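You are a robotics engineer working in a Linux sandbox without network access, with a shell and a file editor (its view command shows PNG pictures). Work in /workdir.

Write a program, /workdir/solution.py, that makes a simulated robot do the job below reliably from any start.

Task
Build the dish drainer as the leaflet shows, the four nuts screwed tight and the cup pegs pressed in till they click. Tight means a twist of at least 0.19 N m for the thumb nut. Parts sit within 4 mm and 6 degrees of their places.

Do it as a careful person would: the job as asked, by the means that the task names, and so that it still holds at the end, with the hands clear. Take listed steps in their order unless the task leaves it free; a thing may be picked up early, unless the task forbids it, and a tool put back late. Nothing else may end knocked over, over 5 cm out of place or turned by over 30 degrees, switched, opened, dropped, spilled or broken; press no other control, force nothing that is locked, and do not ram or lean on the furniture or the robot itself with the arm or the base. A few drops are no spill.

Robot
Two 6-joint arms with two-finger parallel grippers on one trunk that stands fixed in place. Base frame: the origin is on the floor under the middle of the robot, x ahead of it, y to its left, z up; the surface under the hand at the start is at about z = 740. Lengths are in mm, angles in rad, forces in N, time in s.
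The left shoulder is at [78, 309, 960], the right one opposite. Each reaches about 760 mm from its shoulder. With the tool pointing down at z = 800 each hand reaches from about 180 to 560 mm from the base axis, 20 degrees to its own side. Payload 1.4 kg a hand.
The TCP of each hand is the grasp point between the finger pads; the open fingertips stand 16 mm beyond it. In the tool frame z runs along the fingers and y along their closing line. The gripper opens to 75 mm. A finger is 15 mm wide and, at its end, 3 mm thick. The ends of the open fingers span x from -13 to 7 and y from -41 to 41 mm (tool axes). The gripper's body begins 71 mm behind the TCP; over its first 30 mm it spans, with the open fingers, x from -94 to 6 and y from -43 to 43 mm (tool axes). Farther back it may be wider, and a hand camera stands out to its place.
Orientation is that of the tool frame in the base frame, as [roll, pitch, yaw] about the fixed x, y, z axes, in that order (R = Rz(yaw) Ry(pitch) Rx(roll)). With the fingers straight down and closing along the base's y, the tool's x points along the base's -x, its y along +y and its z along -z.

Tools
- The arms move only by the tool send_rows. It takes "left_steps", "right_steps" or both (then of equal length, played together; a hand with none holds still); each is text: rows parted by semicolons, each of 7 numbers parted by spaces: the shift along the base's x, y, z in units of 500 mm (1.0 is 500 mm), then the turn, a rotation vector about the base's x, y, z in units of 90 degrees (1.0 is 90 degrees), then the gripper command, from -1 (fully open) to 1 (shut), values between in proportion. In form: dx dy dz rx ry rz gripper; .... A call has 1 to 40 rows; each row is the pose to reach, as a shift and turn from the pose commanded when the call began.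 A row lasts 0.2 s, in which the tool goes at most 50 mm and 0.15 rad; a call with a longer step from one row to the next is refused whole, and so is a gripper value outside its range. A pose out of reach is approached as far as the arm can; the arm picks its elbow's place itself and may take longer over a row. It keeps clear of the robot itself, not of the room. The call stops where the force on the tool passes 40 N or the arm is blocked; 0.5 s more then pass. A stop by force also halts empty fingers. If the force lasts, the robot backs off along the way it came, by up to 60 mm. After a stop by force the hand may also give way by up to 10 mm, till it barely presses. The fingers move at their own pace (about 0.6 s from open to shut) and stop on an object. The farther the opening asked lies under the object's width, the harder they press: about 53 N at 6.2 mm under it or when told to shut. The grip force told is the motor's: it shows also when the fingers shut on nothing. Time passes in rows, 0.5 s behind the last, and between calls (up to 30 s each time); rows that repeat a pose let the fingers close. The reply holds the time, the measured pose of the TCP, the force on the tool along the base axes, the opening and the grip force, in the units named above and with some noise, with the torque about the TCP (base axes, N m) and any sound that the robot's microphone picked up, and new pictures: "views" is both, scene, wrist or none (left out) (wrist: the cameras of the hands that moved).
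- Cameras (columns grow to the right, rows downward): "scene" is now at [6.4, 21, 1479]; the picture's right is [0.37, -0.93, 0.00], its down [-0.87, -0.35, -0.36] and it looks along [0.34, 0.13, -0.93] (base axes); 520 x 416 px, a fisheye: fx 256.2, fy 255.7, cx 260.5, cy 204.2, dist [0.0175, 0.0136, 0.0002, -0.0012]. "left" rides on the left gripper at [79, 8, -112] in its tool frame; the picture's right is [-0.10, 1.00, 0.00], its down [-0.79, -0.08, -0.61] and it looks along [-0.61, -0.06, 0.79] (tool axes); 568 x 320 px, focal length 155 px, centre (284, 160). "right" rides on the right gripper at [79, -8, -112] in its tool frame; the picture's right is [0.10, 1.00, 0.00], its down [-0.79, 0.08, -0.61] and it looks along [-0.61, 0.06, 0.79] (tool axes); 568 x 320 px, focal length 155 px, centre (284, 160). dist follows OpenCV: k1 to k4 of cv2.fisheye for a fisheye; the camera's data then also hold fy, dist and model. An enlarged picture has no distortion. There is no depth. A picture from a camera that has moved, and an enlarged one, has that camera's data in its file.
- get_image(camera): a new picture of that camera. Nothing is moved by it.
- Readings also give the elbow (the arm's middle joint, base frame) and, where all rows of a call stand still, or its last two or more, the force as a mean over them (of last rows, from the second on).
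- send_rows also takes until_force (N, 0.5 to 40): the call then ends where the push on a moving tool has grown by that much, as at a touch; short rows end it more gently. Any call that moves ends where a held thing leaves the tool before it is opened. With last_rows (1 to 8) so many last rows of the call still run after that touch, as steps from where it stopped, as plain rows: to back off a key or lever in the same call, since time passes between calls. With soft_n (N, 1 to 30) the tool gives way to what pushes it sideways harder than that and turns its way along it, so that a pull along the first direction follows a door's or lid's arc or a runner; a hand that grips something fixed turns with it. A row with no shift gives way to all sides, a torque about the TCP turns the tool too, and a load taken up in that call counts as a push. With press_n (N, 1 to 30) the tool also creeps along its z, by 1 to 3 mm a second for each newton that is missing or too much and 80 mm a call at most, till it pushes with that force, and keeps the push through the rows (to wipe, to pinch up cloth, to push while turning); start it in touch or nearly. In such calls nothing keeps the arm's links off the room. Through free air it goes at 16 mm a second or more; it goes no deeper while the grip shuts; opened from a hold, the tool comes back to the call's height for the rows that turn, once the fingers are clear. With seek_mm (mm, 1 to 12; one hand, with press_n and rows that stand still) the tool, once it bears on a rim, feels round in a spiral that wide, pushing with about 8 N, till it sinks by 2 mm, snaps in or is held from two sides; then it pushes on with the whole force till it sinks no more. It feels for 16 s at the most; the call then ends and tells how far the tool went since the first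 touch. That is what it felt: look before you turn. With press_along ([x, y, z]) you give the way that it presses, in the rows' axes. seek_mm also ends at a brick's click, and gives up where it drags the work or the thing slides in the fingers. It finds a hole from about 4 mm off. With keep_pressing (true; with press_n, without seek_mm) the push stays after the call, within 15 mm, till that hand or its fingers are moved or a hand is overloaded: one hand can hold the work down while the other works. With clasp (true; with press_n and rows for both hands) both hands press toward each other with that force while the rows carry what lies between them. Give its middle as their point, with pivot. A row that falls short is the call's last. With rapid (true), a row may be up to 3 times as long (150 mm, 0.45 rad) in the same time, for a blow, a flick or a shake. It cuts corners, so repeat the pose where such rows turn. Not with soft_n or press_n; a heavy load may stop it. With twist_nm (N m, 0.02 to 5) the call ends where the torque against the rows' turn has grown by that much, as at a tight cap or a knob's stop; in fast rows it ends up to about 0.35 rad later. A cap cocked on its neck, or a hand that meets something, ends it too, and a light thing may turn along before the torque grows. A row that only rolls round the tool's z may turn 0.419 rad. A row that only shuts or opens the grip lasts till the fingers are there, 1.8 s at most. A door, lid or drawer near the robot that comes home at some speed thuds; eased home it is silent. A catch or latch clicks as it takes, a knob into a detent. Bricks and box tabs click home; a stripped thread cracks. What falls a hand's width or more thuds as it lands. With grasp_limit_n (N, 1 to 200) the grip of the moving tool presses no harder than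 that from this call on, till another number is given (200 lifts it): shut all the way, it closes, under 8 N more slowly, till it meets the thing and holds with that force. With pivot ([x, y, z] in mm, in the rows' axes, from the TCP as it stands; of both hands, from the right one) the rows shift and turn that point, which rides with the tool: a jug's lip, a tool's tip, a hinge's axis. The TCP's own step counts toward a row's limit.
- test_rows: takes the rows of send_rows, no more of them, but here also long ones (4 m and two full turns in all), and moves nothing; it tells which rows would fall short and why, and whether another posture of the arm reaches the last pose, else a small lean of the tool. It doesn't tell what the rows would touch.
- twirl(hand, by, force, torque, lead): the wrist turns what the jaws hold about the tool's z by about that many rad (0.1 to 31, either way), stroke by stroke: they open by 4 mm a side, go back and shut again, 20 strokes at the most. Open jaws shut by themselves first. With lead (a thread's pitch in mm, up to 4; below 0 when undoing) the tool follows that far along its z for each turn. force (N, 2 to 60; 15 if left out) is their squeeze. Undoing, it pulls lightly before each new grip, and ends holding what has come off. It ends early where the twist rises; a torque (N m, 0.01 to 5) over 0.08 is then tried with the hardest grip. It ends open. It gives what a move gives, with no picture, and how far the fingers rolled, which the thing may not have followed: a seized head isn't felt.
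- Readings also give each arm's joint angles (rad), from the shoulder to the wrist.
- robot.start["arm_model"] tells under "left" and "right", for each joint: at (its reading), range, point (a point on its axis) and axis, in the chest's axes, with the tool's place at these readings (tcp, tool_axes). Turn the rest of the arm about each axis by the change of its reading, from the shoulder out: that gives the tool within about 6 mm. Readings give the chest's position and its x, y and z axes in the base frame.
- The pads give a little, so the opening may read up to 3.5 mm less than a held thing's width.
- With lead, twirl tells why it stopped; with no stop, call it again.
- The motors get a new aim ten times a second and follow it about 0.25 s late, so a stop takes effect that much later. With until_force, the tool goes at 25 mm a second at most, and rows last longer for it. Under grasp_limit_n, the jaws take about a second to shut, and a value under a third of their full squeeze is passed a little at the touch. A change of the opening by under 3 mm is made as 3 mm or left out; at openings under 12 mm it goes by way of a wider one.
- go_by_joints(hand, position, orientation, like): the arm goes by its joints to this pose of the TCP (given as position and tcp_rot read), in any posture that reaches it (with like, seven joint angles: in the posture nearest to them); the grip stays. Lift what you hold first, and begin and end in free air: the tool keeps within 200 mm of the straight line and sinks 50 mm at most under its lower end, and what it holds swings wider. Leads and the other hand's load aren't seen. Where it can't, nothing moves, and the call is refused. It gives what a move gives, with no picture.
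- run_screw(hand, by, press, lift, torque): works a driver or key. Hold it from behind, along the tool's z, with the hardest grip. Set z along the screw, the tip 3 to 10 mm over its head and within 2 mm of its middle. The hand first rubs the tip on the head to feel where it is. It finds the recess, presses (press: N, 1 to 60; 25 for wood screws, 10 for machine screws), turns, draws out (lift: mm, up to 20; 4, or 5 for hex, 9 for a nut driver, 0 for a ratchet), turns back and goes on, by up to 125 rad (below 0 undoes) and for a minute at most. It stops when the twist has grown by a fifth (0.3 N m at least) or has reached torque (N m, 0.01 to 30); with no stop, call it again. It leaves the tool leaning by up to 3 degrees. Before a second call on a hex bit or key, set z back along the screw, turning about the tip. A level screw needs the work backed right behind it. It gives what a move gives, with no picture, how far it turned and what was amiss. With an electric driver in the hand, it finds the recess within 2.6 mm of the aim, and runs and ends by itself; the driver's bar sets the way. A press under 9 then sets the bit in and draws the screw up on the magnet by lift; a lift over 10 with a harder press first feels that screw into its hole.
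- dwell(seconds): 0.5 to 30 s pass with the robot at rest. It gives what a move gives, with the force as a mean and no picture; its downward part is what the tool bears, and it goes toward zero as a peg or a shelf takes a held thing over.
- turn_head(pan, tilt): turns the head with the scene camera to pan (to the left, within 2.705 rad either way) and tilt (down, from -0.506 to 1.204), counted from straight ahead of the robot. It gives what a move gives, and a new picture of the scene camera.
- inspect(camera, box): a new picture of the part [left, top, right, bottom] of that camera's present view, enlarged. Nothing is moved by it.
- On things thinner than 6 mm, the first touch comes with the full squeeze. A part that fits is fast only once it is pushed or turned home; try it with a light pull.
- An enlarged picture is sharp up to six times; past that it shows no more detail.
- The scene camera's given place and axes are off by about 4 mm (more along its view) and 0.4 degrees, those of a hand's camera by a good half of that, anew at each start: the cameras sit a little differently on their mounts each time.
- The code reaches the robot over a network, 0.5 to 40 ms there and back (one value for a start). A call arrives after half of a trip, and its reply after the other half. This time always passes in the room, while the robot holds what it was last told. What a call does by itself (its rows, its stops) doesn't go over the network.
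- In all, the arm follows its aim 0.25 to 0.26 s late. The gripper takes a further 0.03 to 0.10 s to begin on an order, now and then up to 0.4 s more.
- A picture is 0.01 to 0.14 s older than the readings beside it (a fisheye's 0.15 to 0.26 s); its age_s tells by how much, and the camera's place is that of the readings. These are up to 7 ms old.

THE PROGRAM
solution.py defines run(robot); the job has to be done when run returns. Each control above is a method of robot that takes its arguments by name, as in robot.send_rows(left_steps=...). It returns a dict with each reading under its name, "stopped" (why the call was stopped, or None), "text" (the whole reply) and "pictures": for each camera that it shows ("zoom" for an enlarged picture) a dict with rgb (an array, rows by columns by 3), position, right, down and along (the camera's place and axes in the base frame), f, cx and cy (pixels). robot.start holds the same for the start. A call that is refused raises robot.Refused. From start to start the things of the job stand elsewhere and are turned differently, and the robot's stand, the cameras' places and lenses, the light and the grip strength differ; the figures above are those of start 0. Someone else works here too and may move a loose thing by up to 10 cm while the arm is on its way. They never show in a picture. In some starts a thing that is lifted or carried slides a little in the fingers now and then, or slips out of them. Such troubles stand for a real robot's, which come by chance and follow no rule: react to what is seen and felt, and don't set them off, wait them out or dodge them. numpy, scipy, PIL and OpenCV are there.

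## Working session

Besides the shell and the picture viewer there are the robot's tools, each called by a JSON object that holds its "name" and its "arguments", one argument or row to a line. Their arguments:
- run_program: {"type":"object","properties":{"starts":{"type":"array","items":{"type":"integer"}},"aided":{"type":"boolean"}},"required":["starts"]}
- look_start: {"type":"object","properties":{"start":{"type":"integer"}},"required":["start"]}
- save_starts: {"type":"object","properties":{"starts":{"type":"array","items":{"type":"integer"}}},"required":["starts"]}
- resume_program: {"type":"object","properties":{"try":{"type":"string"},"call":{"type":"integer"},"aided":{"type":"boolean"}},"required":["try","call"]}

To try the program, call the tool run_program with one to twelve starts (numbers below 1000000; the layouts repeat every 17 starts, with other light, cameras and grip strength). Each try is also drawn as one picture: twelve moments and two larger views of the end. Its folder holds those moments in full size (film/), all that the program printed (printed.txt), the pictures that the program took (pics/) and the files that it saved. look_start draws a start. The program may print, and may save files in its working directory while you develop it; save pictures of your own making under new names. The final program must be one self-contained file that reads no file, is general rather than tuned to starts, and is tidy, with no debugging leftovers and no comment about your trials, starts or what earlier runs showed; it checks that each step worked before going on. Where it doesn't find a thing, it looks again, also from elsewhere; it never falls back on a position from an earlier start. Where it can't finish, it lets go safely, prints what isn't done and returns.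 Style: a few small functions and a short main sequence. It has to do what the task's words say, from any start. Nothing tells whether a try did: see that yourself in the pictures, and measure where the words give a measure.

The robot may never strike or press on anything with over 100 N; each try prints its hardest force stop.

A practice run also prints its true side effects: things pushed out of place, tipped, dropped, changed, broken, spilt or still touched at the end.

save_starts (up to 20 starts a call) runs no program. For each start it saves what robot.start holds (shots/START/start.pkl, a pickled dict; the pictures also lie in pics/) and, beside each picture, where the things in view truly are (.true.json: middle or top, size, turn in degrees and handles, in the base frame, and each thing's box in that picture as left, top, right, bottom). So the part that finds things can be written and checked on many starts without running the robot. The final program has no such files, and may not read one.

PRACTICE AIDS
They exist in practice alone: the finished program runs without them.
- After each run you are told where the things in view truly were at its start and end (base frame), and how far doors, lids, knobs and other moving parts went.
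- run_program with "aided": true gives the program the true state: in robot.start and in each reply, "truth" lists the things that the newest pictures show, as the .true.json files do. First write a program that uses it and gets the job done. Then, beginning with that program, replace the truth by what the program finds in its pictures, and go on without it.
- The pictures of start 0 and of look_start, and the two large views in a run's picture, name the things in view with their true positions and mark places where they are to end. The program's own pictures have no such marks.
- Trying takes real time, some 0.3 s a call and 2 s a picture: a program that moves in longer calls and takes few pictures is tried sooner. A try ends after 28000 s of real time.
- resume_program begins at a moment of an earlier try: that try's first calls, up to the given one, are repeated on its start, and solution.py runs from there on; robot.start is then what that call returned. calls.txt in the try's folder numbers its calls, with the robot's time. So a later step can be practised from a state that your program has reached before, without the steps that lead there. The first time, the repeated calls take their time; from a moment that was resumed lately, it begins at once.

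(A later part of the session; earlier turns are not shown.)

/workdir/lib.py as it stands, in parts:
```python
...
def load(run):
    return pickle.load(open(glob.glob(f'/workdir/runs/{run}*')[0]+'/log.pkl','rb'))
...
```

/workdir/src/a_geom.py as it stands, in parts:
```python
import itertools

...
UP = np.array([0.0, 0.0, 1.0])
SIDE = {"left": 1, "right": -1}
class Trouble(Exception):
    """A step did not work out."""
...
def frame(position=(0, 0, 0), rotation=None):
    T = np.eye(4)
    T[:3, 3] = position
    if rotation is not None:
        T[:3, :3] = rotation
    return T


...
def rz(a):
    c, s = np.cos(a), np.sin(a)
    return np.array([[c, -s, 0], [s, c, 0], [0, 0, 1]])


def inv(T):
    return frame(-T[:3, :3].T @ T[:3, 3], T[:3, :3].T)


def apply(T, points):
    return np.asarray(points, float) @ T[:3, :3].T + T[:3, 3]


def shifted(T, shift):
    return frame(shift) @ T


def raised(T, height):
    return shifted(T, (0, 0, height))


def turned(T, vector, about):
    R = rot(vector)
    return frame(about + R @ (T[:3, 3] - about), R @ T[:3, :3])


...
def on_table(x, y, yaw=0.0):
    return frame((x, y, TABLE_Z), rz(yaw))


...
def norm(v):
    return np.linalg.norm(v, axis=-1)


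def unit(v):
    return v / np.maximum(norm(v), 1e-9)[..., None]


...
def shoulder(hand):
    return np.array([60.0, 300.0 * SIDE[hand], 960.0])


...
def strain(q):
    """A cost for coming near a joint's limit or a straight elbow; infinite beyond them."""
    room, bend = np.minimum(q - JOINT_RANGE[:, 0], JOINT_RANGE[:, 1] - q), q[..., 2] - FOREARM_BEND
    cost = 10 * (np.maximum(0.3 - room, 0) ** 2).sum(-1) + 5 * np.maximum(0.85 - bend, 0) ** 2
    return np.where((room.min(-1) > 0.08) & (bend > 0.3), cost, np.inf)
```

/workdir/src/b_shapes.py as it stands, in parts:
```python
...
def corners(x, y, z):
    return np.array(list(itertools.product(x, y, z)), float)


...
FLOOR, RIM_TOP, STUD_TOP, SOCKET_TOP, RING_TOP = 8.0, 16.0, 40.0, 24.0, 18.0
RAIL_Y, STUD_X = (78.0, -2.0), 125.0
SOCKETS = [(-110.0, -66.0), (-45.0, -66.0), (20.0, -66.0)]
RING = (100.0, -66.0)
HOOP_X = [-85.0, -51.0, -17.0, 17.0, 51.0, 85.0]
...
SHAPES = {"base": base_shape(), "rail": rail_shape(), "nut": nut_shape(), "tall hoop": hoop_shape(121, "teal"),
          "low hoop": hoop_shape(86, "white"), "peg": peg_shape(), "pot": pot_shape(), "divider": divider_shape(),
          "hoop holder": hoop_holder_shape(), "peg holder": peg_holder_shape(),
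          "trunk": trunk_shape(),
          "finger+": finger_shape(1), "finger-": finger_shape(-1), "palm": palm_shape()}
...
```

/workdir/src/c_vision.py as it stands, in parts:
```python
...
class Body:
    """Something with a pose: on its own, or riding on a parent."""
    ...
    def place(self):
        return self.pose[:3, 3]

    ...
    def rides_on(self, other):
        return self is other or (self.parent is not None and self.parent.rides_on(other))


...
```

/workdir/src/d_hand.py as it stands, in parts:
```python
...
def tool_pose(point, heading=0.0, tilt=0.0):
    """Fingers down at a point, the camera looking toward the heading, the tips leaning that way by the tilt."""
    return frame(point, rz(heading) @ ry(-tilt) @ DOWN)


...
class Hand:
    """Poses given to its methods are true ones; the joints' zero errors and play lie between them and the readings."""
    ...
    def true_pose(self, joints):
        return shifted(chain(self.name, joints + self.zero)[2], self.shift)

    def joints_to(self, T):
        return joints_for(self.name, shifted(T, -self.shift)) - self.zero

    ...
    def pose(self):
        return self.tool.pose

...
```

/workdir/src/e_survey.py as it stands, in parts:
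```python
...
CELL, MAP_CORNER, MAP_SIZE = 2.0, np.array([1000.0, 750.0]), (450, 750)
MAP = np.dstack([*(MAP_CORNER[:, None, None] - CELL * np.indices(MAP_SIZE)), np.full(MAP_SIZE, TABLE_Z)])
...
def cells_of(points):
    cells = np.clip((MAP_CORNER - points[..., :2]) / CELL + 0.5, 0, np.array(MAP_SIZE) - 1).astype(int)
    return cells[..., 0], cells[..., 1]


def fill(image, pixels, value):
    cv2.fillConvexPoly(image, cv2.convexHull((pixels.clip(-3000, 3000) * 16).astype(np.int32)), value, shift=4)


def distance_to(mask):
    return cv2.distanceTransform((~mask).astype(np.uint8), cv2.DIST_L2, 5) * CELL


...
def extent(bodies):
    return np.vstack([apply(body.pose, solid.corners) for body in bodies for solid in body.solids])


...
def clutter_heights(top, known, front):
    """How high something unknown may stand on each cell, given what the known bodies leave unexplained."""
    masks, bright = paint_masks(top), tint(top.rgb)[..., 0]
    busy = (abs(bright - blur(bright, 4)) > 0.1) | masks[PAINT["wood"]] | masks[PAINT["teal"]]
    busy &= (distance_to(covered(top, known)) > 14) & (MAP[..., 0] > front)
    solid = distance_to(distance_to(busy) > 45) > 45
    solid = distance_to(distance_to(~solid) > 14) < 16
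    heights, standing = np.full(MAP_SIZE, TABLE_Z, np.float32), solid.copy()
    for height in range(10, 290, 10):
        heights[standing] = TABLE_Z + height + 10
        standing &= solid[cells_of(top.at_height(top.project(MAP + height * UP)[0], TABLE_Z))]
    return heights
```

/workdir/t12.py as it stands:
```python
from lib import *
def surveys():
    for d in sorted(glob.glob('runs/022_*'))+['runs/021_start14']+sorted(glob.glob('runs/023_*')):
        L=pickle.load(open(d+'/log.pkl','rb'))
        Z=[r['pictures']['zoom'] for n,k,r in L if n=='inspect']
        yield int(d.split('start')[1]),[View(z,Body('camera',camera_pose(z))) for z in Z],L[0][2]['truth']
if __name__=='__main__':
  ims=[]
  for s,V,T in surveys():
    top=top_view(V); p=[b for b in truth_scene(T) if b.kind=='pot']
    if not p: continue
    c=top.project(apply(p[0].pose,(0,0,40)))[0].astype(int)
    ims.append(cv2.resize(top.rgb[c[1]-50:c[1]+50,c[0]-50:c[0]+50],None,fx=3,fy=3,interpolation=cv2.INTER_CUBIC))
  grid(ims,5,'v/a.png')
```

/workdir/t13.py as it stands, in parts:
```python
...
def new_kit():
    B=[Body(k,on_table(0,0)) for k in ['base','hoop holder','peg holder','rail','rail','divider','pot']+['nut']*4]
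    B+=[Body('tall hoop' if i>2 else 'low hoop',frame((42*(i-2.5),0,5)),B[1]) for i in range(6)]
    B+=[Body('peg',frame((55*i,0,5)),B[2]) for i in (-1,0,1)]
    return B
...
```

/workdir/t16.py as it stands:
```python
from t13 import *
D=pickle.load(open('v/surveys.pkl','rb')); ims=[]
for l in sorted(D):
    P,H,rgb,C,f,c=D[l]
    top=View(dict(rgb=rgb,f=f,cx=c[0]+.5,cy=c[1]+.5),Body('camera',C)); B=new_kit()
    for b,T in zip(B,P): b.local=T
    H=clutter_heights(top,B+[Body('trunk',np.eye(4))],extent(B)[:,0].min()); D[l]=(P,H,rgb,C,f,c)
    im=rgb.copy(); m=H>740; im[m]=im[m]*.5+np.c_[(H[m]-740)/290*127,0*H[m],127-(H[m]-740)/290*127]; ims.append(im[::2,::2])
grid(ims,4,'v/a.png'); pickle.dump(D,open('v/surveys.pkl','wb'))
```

View /workdir/v/a.png

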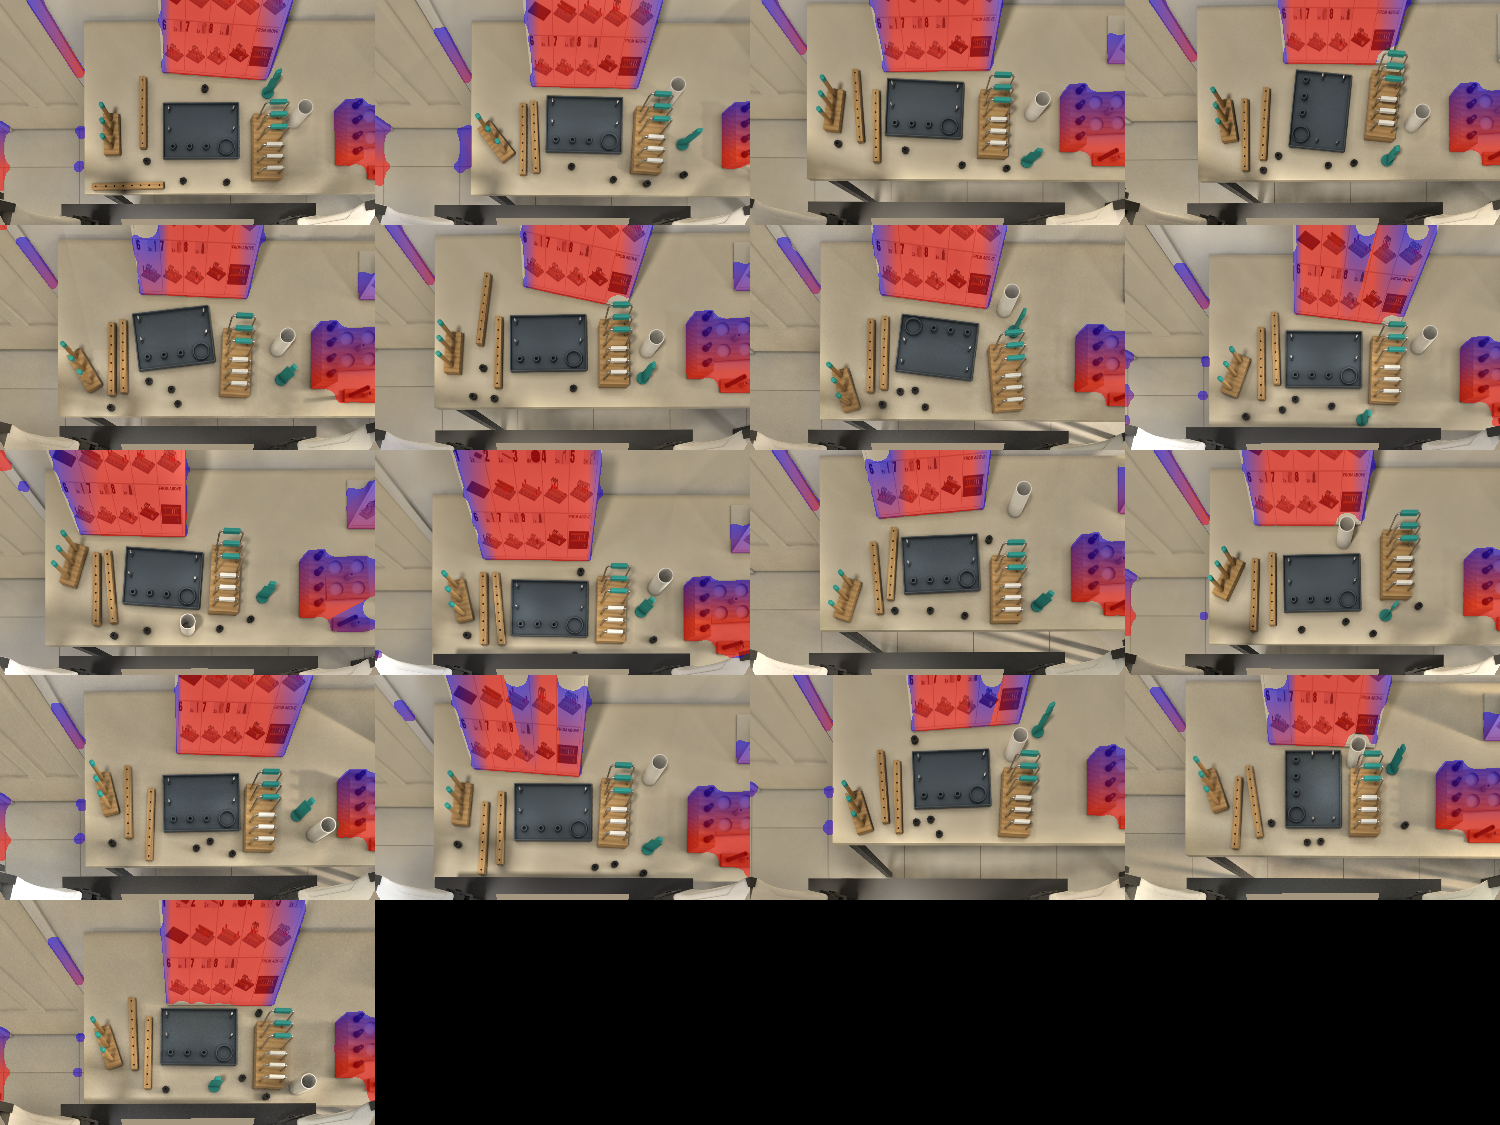

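```bash
cd /workdir && python - <<'E'
p='/workdir/src/e_survey.py'; s=open(p).read()
s=s.replace("solid = distance_to(distance_to(~solid) > 14) < 16","solid = (distance_to(distance_to(~solid) > 14) < 16) | (MAP[..., 0] > 900)")
open(p,'w').write(s)
E
python t16.py
cat > src/f_plan.py <<'E'
# ---------------------------------------------------------------- planning

Grip = collections.namedtuple("Grip", "height opening width headings turns offsets give lift entry")
EVERY_WAY, BOTH_WAYS = np.arange(0, 360, 15), (0, 180)
LEAN = [(0, a, 0) for a in (10, -10, 18, -18, 26, -26)]
TWIST = [(0, 0, a) for a in (15, -15, 30, -30)]
# Where the pads take each part, how far it lines itself up between them, and the heights that clear its seats.
GRIPS = {"rail": Grip(11, 40, 24, (0,), BOTH_WAYS, (0, 25, -25, 50, -50), [], 15, 37),
         "nut": Grip(9.5, 42, 25, (0,), EVERY_WAY, (0,), [], 15, 17),
         "tall hoop": Grip(116, 26, 12, (90,), BOTH_WAYS, (0,), LEAN, 36, 25),
         "low hoop": Grip(82, 26, 12, (90,), BOTH_WAYS, (0,), LEAN, 36, 25),
         "peg": Grip(85, 34, 16, (0,), EVERY_WAY, (0,), [], 22, 20),
         "pot": Grip(68, 75, 56, (0,), EVERY_WAY, (0,), [], 15, 16),
         "divider": Grip(85, 40, 12, (0, 90), BOTH_WAYS, (0,), TWIST, 15, 84),
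         "socket": Grip(19, 40, 22, (0,), EVERY_WAY, (0,), [], 25, 25)}
TILTS = np.radians([-20, -10, 0, 10, 20, 28, 35, 42, 48, 53, 58, 63])
PAD = np.array([-1.5, 0, 9])
Transfer = collections.namedtuple("Transfer", "cost hand take hold give")


@functools.lru_cache(None)
def skin(kind):
    """Points all over a shape's surface."""
    points = []
    for solid in SHAPES[kind]:
        low, high = solid.corners.min(0), solid.corners.max(0)
        grid = corners(*[np.linspace(a + 0.1, b - 0.1, int((b - a) / 9) + 2) for a, b in zip(low, high)])
        depth = (grid @ solid.planes[:, :3].T + solid.planes[:, 3]).max(1)
        points += [grid[(depth < 0) & (depth > -5)]] + [np.linspace(a, b, int(norm(b - a) / 8) + 2) for a, b in solid.ends]
    points = np.vstack(points)
    return points[np.unique(np.round(points / 4), axis=0, return_index=True)[1]]


def hand_skin(opening):
    return np.vstack([skin("finger+") + (0, opening / 2, 0), skin("finger-") - (0, opening / 2, 0), skin("palm")])


def grasp(point, heading, tilt):
    """The tool's pose that has a point between the pads."""
    return tool_pose(point, heading, tilt) @ frame(-PAD)


def footprint(bodies):
    return (MAP_CORNER - extent(bodies)[:, :2])[:, ::-1] / CELL


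class Room:
    """The heights of all that stands around, widened by a tight and by a roomy margin."""

    def __init__(self, world, without=()):
        heights = world.clutter.copy()
        solids = [apply(body.pose, solid.corners) for body in world.standing(without) for solid in body.solids if solid.bulk]
        for points in sorted(solids, key=lambda points: points[:, 2].max()):
            fill(heights, (MAP_CORNER - points[:, :2])[:, ::-1] / CELL, float(points[:, 2].max()))
        self.heights = np.maximum(heights, world.clutter)
        self.tight, self.roomy = [cv2.dilate(self.heights, cv2.getStructuringElement(cv2.MORPH_ELLIPSE, (k, k))) for k in (3, 13)]

    def clearance(self, poses, points, roomy=False):
        """How high the lowest of some points, which ride on the poses, stays above things."""
        p = points @ np.swapaxes(poses[..., :3, :3], -1, -2) + poses[..., None, :3, 3]
        return (p[..., 2] - (self.roomy if roomy else self.tight)[cells_of(p)]).min(-1)

    def cost(self, hand, poses, opening, lift):
        """How awkward it is for a hand to come down by the lift to each pose; infinite if it cannot."""
        cost = np.maximum(strain(hand.joints_to(poses)), strain(hand.joints_to(raised(poses, lift))))
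        fine, points = np.isfinite(cost), hand_skin(opening)
        tight, roomy = self.clearance(poses[fine], points), self.clearance(poses[fine], points[points[:, 2] < -15], True)
        cost[fine] += np.where(tight < -0.5, np.inf, np.clip(1 - roomy / 10, 0, 1.5))
        return cost


def tilt_cost(tilt):
    return (np.maximum(abs(tilt), -1.5 * tilt) / 0.6) ** 2


def plan_transfer(room, hands, part, goal, entry=None):
    """The easiest way for one hand to take a part and set it at a goal."""
    grip, best = GRIPS[part.kind], Transfer(np.inf, *[None] * 4)
    ways = list(itertools.product(np.radians(grip.headings), TILTS, grip.offsets))
    turns = np.array([frame(rotation=rz(a)) for a in np.radians(grip.turns)])
    holds = turns @ np.array([grasp((x, 0, grip.height), heading, tilt) for heading, tilt, x in ways])[:, None]
    gives = np.radians([(0, 0, 0)] + grip.give)
    takes = part.pose @ np.array([turned(np.eye(4), v, grip.height * UP) for v in gives]) @ holds[:, :, None]
    way_cost = np.array([tilt_cost(tilt) + (x / 45) ** 2 + 0.5 * (heading != ways[0][0]) for heading, tilt, x in ways])
    for hand in hands:
        take = (room.cost(hand, takes, grip.opening, grip.lift) + (norm(gives) / 0.3) ** 2).reshape(len(ways), -1)
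        give = room.cost(hand, goal @ holds, grip.width + 6, entry or grip.entry)
        cost = way_cost + take.min(1) + give.min(1)
        i = cost.argmin()
        if cost[i] < best.cost:
            turn, slant = divmod(take[i].argmin(), len(gives))
            best = Transfer(cost[i], hand, takes[i, turn, slant], holds[i, turn], turns[give[i].argmin()] @ inv(turns[turn]))
    return best


def plan_strokes(room, hands, nut):
    """The hand, its tilt and the range of headings for turning a nut clockwise."""
    headings, best = np.radians(np.arange(360, -360, -6)), (np.inf, None, 0, 0, 0)
    for hand, tilt in itertools.product(hands, TILTS[TILTS > -0.1]):
        poses = np.array([grasp(nut + GRIPS["nut"].height * UP, heading, tilt) for heading in headings[:60]])
        cost = np.tile(room.cost(hand, poses, 34, 25), 2)
        for steps in range(6, 27, 2):
            worst = np.lib.stride_tricks.sliding_window_view(cost, steps + 1).max(1)
            i = worst.argmin()
            if worst[i] + tilt_cost(tilt) + 30 / steps < best[0]:
                best = (worst[i] + tilt_cost(tilt) + 30 / steps, hand, tilt, headings[i], headings[i + steps])
    return best


def plan_route(room, hand, goal, opening):
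    """Joint postures that lead the hand, and what it holds, over everything to a goal."""
    points = hand_skin(opening)
    if hand.held:
        points = np.vstack([points, apply(hand.held.local, skin(hand.held.kind))])

    def clearance(a, b, roomy):
        count = int(abs(b - a) @ (25, 25, 20, 12, 12, 9)) + 2
        return room.clearance(np.array([hand.true_pose(q) for q in np.linspace(a, b, count)]), points, roomy)

    def exits(T):
        """Postures above a pose from which the hand moves freely, each with the way up to it."""
        inward, found = unit((shoulder(hand.name) - T[:3, 3]) * (1, 1, 0)), []
        for height, back in itertools.product((0, 20, 45, 75, 110, 150, 200), (0, 0.4, 1)):
            poses = np.array([shifted(T, u * (UP + back * inward)) for u in np.linspace(0, height, height // 10 + 1)])
            postures, clear = hand.joints_to(poses), room.clearance(poses, points)
            if (height or not back) and np.isfinite(strain(postures[-1])) and np.isfinite(postures).all() \
                    and clear.min() >= min(clear[0], 2) and room.clearance(poses[-1], points, True) > 12:
                found.append((height * (1 + back), postures[::-5][::-1]))
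        return found

    pairs = sorted(itertools.product(exits(hand.pose), exits(goal)), key=lambda pair: pair[0][0] + pair[1][0])
    homes = [[hand.joints_to(tool_pose((x, y * SIDE[hand.name], z), 0, 0.3))] for z in (1010, 1080) for x, y in ((330, 150), (330, 330))]
    for via in [[]] + homes:
        for (_, out), (_, back) in pairs[::3 if via else 1]:
            stops = [out[-1]] + via + [back[-1]]
            if all(clearance(a, b, True).min() > 12 for a, b in zip(stops, stops[1:])):
                return list(out) + via + list(back[::-1]) + [hand.joints_to(goal)]
    raise Trouble(f"the {hand.name} hand finds no free way to {goal[:3, 3].round()}")
E
sed -i 's/^import itertools/import collections\nimport functools\nimport itertools/' src/a_geom.py
cat > t17.py <<'E'
from t13 import *
D=pickle.load(open('v/surveys.pkl','rb'))
class R: start=load('021')[0][2]
class W:
    def standing(s,without=()): return [b for b in s.bodies if not any(b.rides_on(o) for o in without)]
GO=[('rail',[frame((0,y,FLOOR)) for y in RAIL_Y]),('nut',[frame((x,y,28)) for x in(-125,125) for y in RAIL_Y]),
 ('tall hoop',[frame((x,38,FLOOR)) for x in HOOP_X[:3]]),('low hoop',[frame((x,38,FLOOR)) for x in HOOP_X[3:]]),
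 ('peg',[frame((*p,FLOOR)) for p in SOCKETS]),('pot',[frame((*RING,FLOOR))]),('divider',[frame((*RING,FLOOR+3))])]
for l in sorted(D):
    t0=time.time(); w=W(); B=new_kit(); w.bodies=B+[Body('trunk',np.eye(4))]; w.clutter=D[l][1]; H=[Hand(R,n) for n in SIDE]
    for b,T in zip(B,D[l][0]): b.local=T
    base=B[0]; front=extent(B)[:,0].min(); d=max(extent([base])[:,0].min()-front+20,0); d=min(d,base.place[0]-370); base.local=shifted(base.local,(-max(d,0),0,0)); out=[]
    for b in B[5:11]:
        if abs(apply(inv(base.pose),b.place)[:2]).__lt__((175,135)).all(): b.local=on_table(300,-420-0*len(out)); b.solids=[]
    for kind,goals in GO:
        goals=list(goals); o=''
        while goals:
            c=[(plan_transfer(Room(w,[p]),H,p,base.pose@g),p,i) for p in B if p.kind==kind and p.parent is not base for i,g in enumerate(goals)]
            t,p,i=min(c,key=lambda x:x[0].cost); p.local,p.parent=goals.pop(i),base; p.solids=SHAPES[kind]
            o+=f' {t.hand.name[0]}{t.cost:.1f}' if t.hand else ' X'
            if kind=='nut':
                s=plan_strokes(Room(w,[p]),H,p.place); o+=f'({np.degrees(s[2]):.0f},{np.degrees(s[3]-s[4]):.0f})'
        out.append(o)
    print(l,base.place[:2].round(),'%.0fs'%(time.time()-t0),'|'.join(out),flush=True)
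E
python t17.py
```

```text
0 [370. -52.] 3s  l0.1 l0.4| r0.0(0,156) r0.0(0,144) l0.0(0,156) r1.6(0,144)| r0.1 r0.1 r0.4| r0.0 r0.0 r1.5| l0.0 l0.0 l0.0| r0.0| X
1 [370. -83.] 3s  l0.1 l0.7| r0.0(0,156) r0.0(0,132) r0.0(10,156) r1.8(10,156)| r0.0 r0.1 r0.4| r0.0 r0.0 r1.5| l0.0 l0.0 l0.0| r0.7| r0.0
2 [409.  53.] 3s  l0.0 l0.3| r0.0(10,156) r0.0(0,156) l0.0(0,156) r1.0(0,156)| r1.0 r1.9 r3.3| r0.1 r0.3 r1.9| l0.0 l0.2 l0.7| r0.0| r0.0
3 [445. -28.] 3s  l0.3 l2.2| r0.0(0,156) r0.0(0,156) r0.4(20,108) r0.7(35,96)| r0.8 r1.8 r3.6| r0.0 r0.0 r1.6| l0.0 l0.3 l0.9| r0.0| r0.2
4 [370.  56.] 3s  l0.0 l0.0| r0.0(10,156) l0.0(0,156) r0.0(0,144) r0.7(0,156)| r0.6 r0.9 r1.5| r0.1 r0.1 r1.9| l0.0 l0.0 l0.0| r0.0| r0.0
5 [384.  57.] 3s  l0.0 l1.0| l0.0(0,156) r0.0(10,156) l0.0(0,156) l0.0(0,156)| r0.7 r1.4 r2.2| r0.1 r0.1 r2.1| l0.0 l0.0 l0.1| r0.0| r0.0
6 [370.   5.] 3s  l0.0 l0.0| r0.0(0,156) l0.0(0,156) r0.0(0,156) r0.4(0,156)| r0.0 r0.0 r0.0| r0.1 r0.3 r1.5| l0.0 l0.3 l0.7| r2.0| X
7 [370. -43.] 4s  l0.1 l0.4| r0.0(0,132) l0.0(0,156) r0.0(0,132) r0.0(0,156)| r0.1 r0.1 r0.4| r0.0 r0.0 r1.5| l0.0 l0.0 l0.0| r0.0| r0.0
8 [370.  99.] 3s  l0.0 l0.0| r0.0(10,144) l0.0(0,156) l0.0(0,156) r0.2(0,156)| r1.3 r2.3 r4.4| r0.1 r0.3 r2.0| l0.0 l0.2 l0.7| r0.8| r0.0
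9 [363.  53.] 4s  l0.0 l0.0| r0.0(0,156) l0.0(0,156) l0.2(0,156) r1.7(0,156)| r0.5 r0.9 r1.6| r0.0 r0.1 r1.6| l0.0 l0.0 l0.0| r0.0| r0.0
10 [403. -11.] 3s  l0.1 l0.4| l0.0(10,156) r0.0(0,144) r0.0(0,144) r1.0(0,156)| r0.3 r0.5 r1.1| r0.0 r0.1 r1.6| l0.0 l0.0 l0.0| r3.2| r0.0
11 [370. -35.] 3s  l0.0 l0.3| r0.0(0,156) r0.0(0,156) r0.0(0,156) r0.6(0,156)| r0.4 r1.3 r2.6| r0.0 r0.0 r1.5| l0.0 l0.0 l0.0| r1.1| r0.0
12 [370. -53.] 3s  l0.1 l0.4| r0.0(0,156) l0.0(0,156) r0.0(0,120) r0.0(0,120)| r0.1 r0.1 r0.5| r0.0 r0.0 r1.5| l0.0 l0.0 l0.3| r0.0| r0.0
13 [370.  40.] 4s  l0.0 l0.0| l0.0(0,156) r0.0(0,144) l0.0(0,156) r0.2(0,144)| r0.4 r0.8 r1.5| r0.0 r0.1 r1.6| l0.0 l0.0 l0.0| r0.4| r0.0
14 [445. -53.] 3s  l0.4 l1.5| r0.0(0,132) r0.0(10,132) r0.3(0,156) X(20,144)| r0.4 r1.0 r1.5| r0.1 r0.1 r1.7| l0.0 l0.0 l0.2| r1.5| X
15 [433.  -1.] 3s  l0.1 l0.5| r0.0(0,156) r0.0(0,156) r0.5(28,60) l0.8(35,84)| r0.2 r0.9 r1.6| r0.0 r0.0 r1.5| l0.0 l0.0 l0.7| r1.2| X
16 [370. -43.] 3s  l0.1 l0.4| r0.2(0,156) r0.2(0,156) X(0,156) X(0,156)| r0.1 r0.1 r0.3| r0.0 r0.0 r1.5| l0.0 l0.0 l0.0| r0.0| r0.0
```

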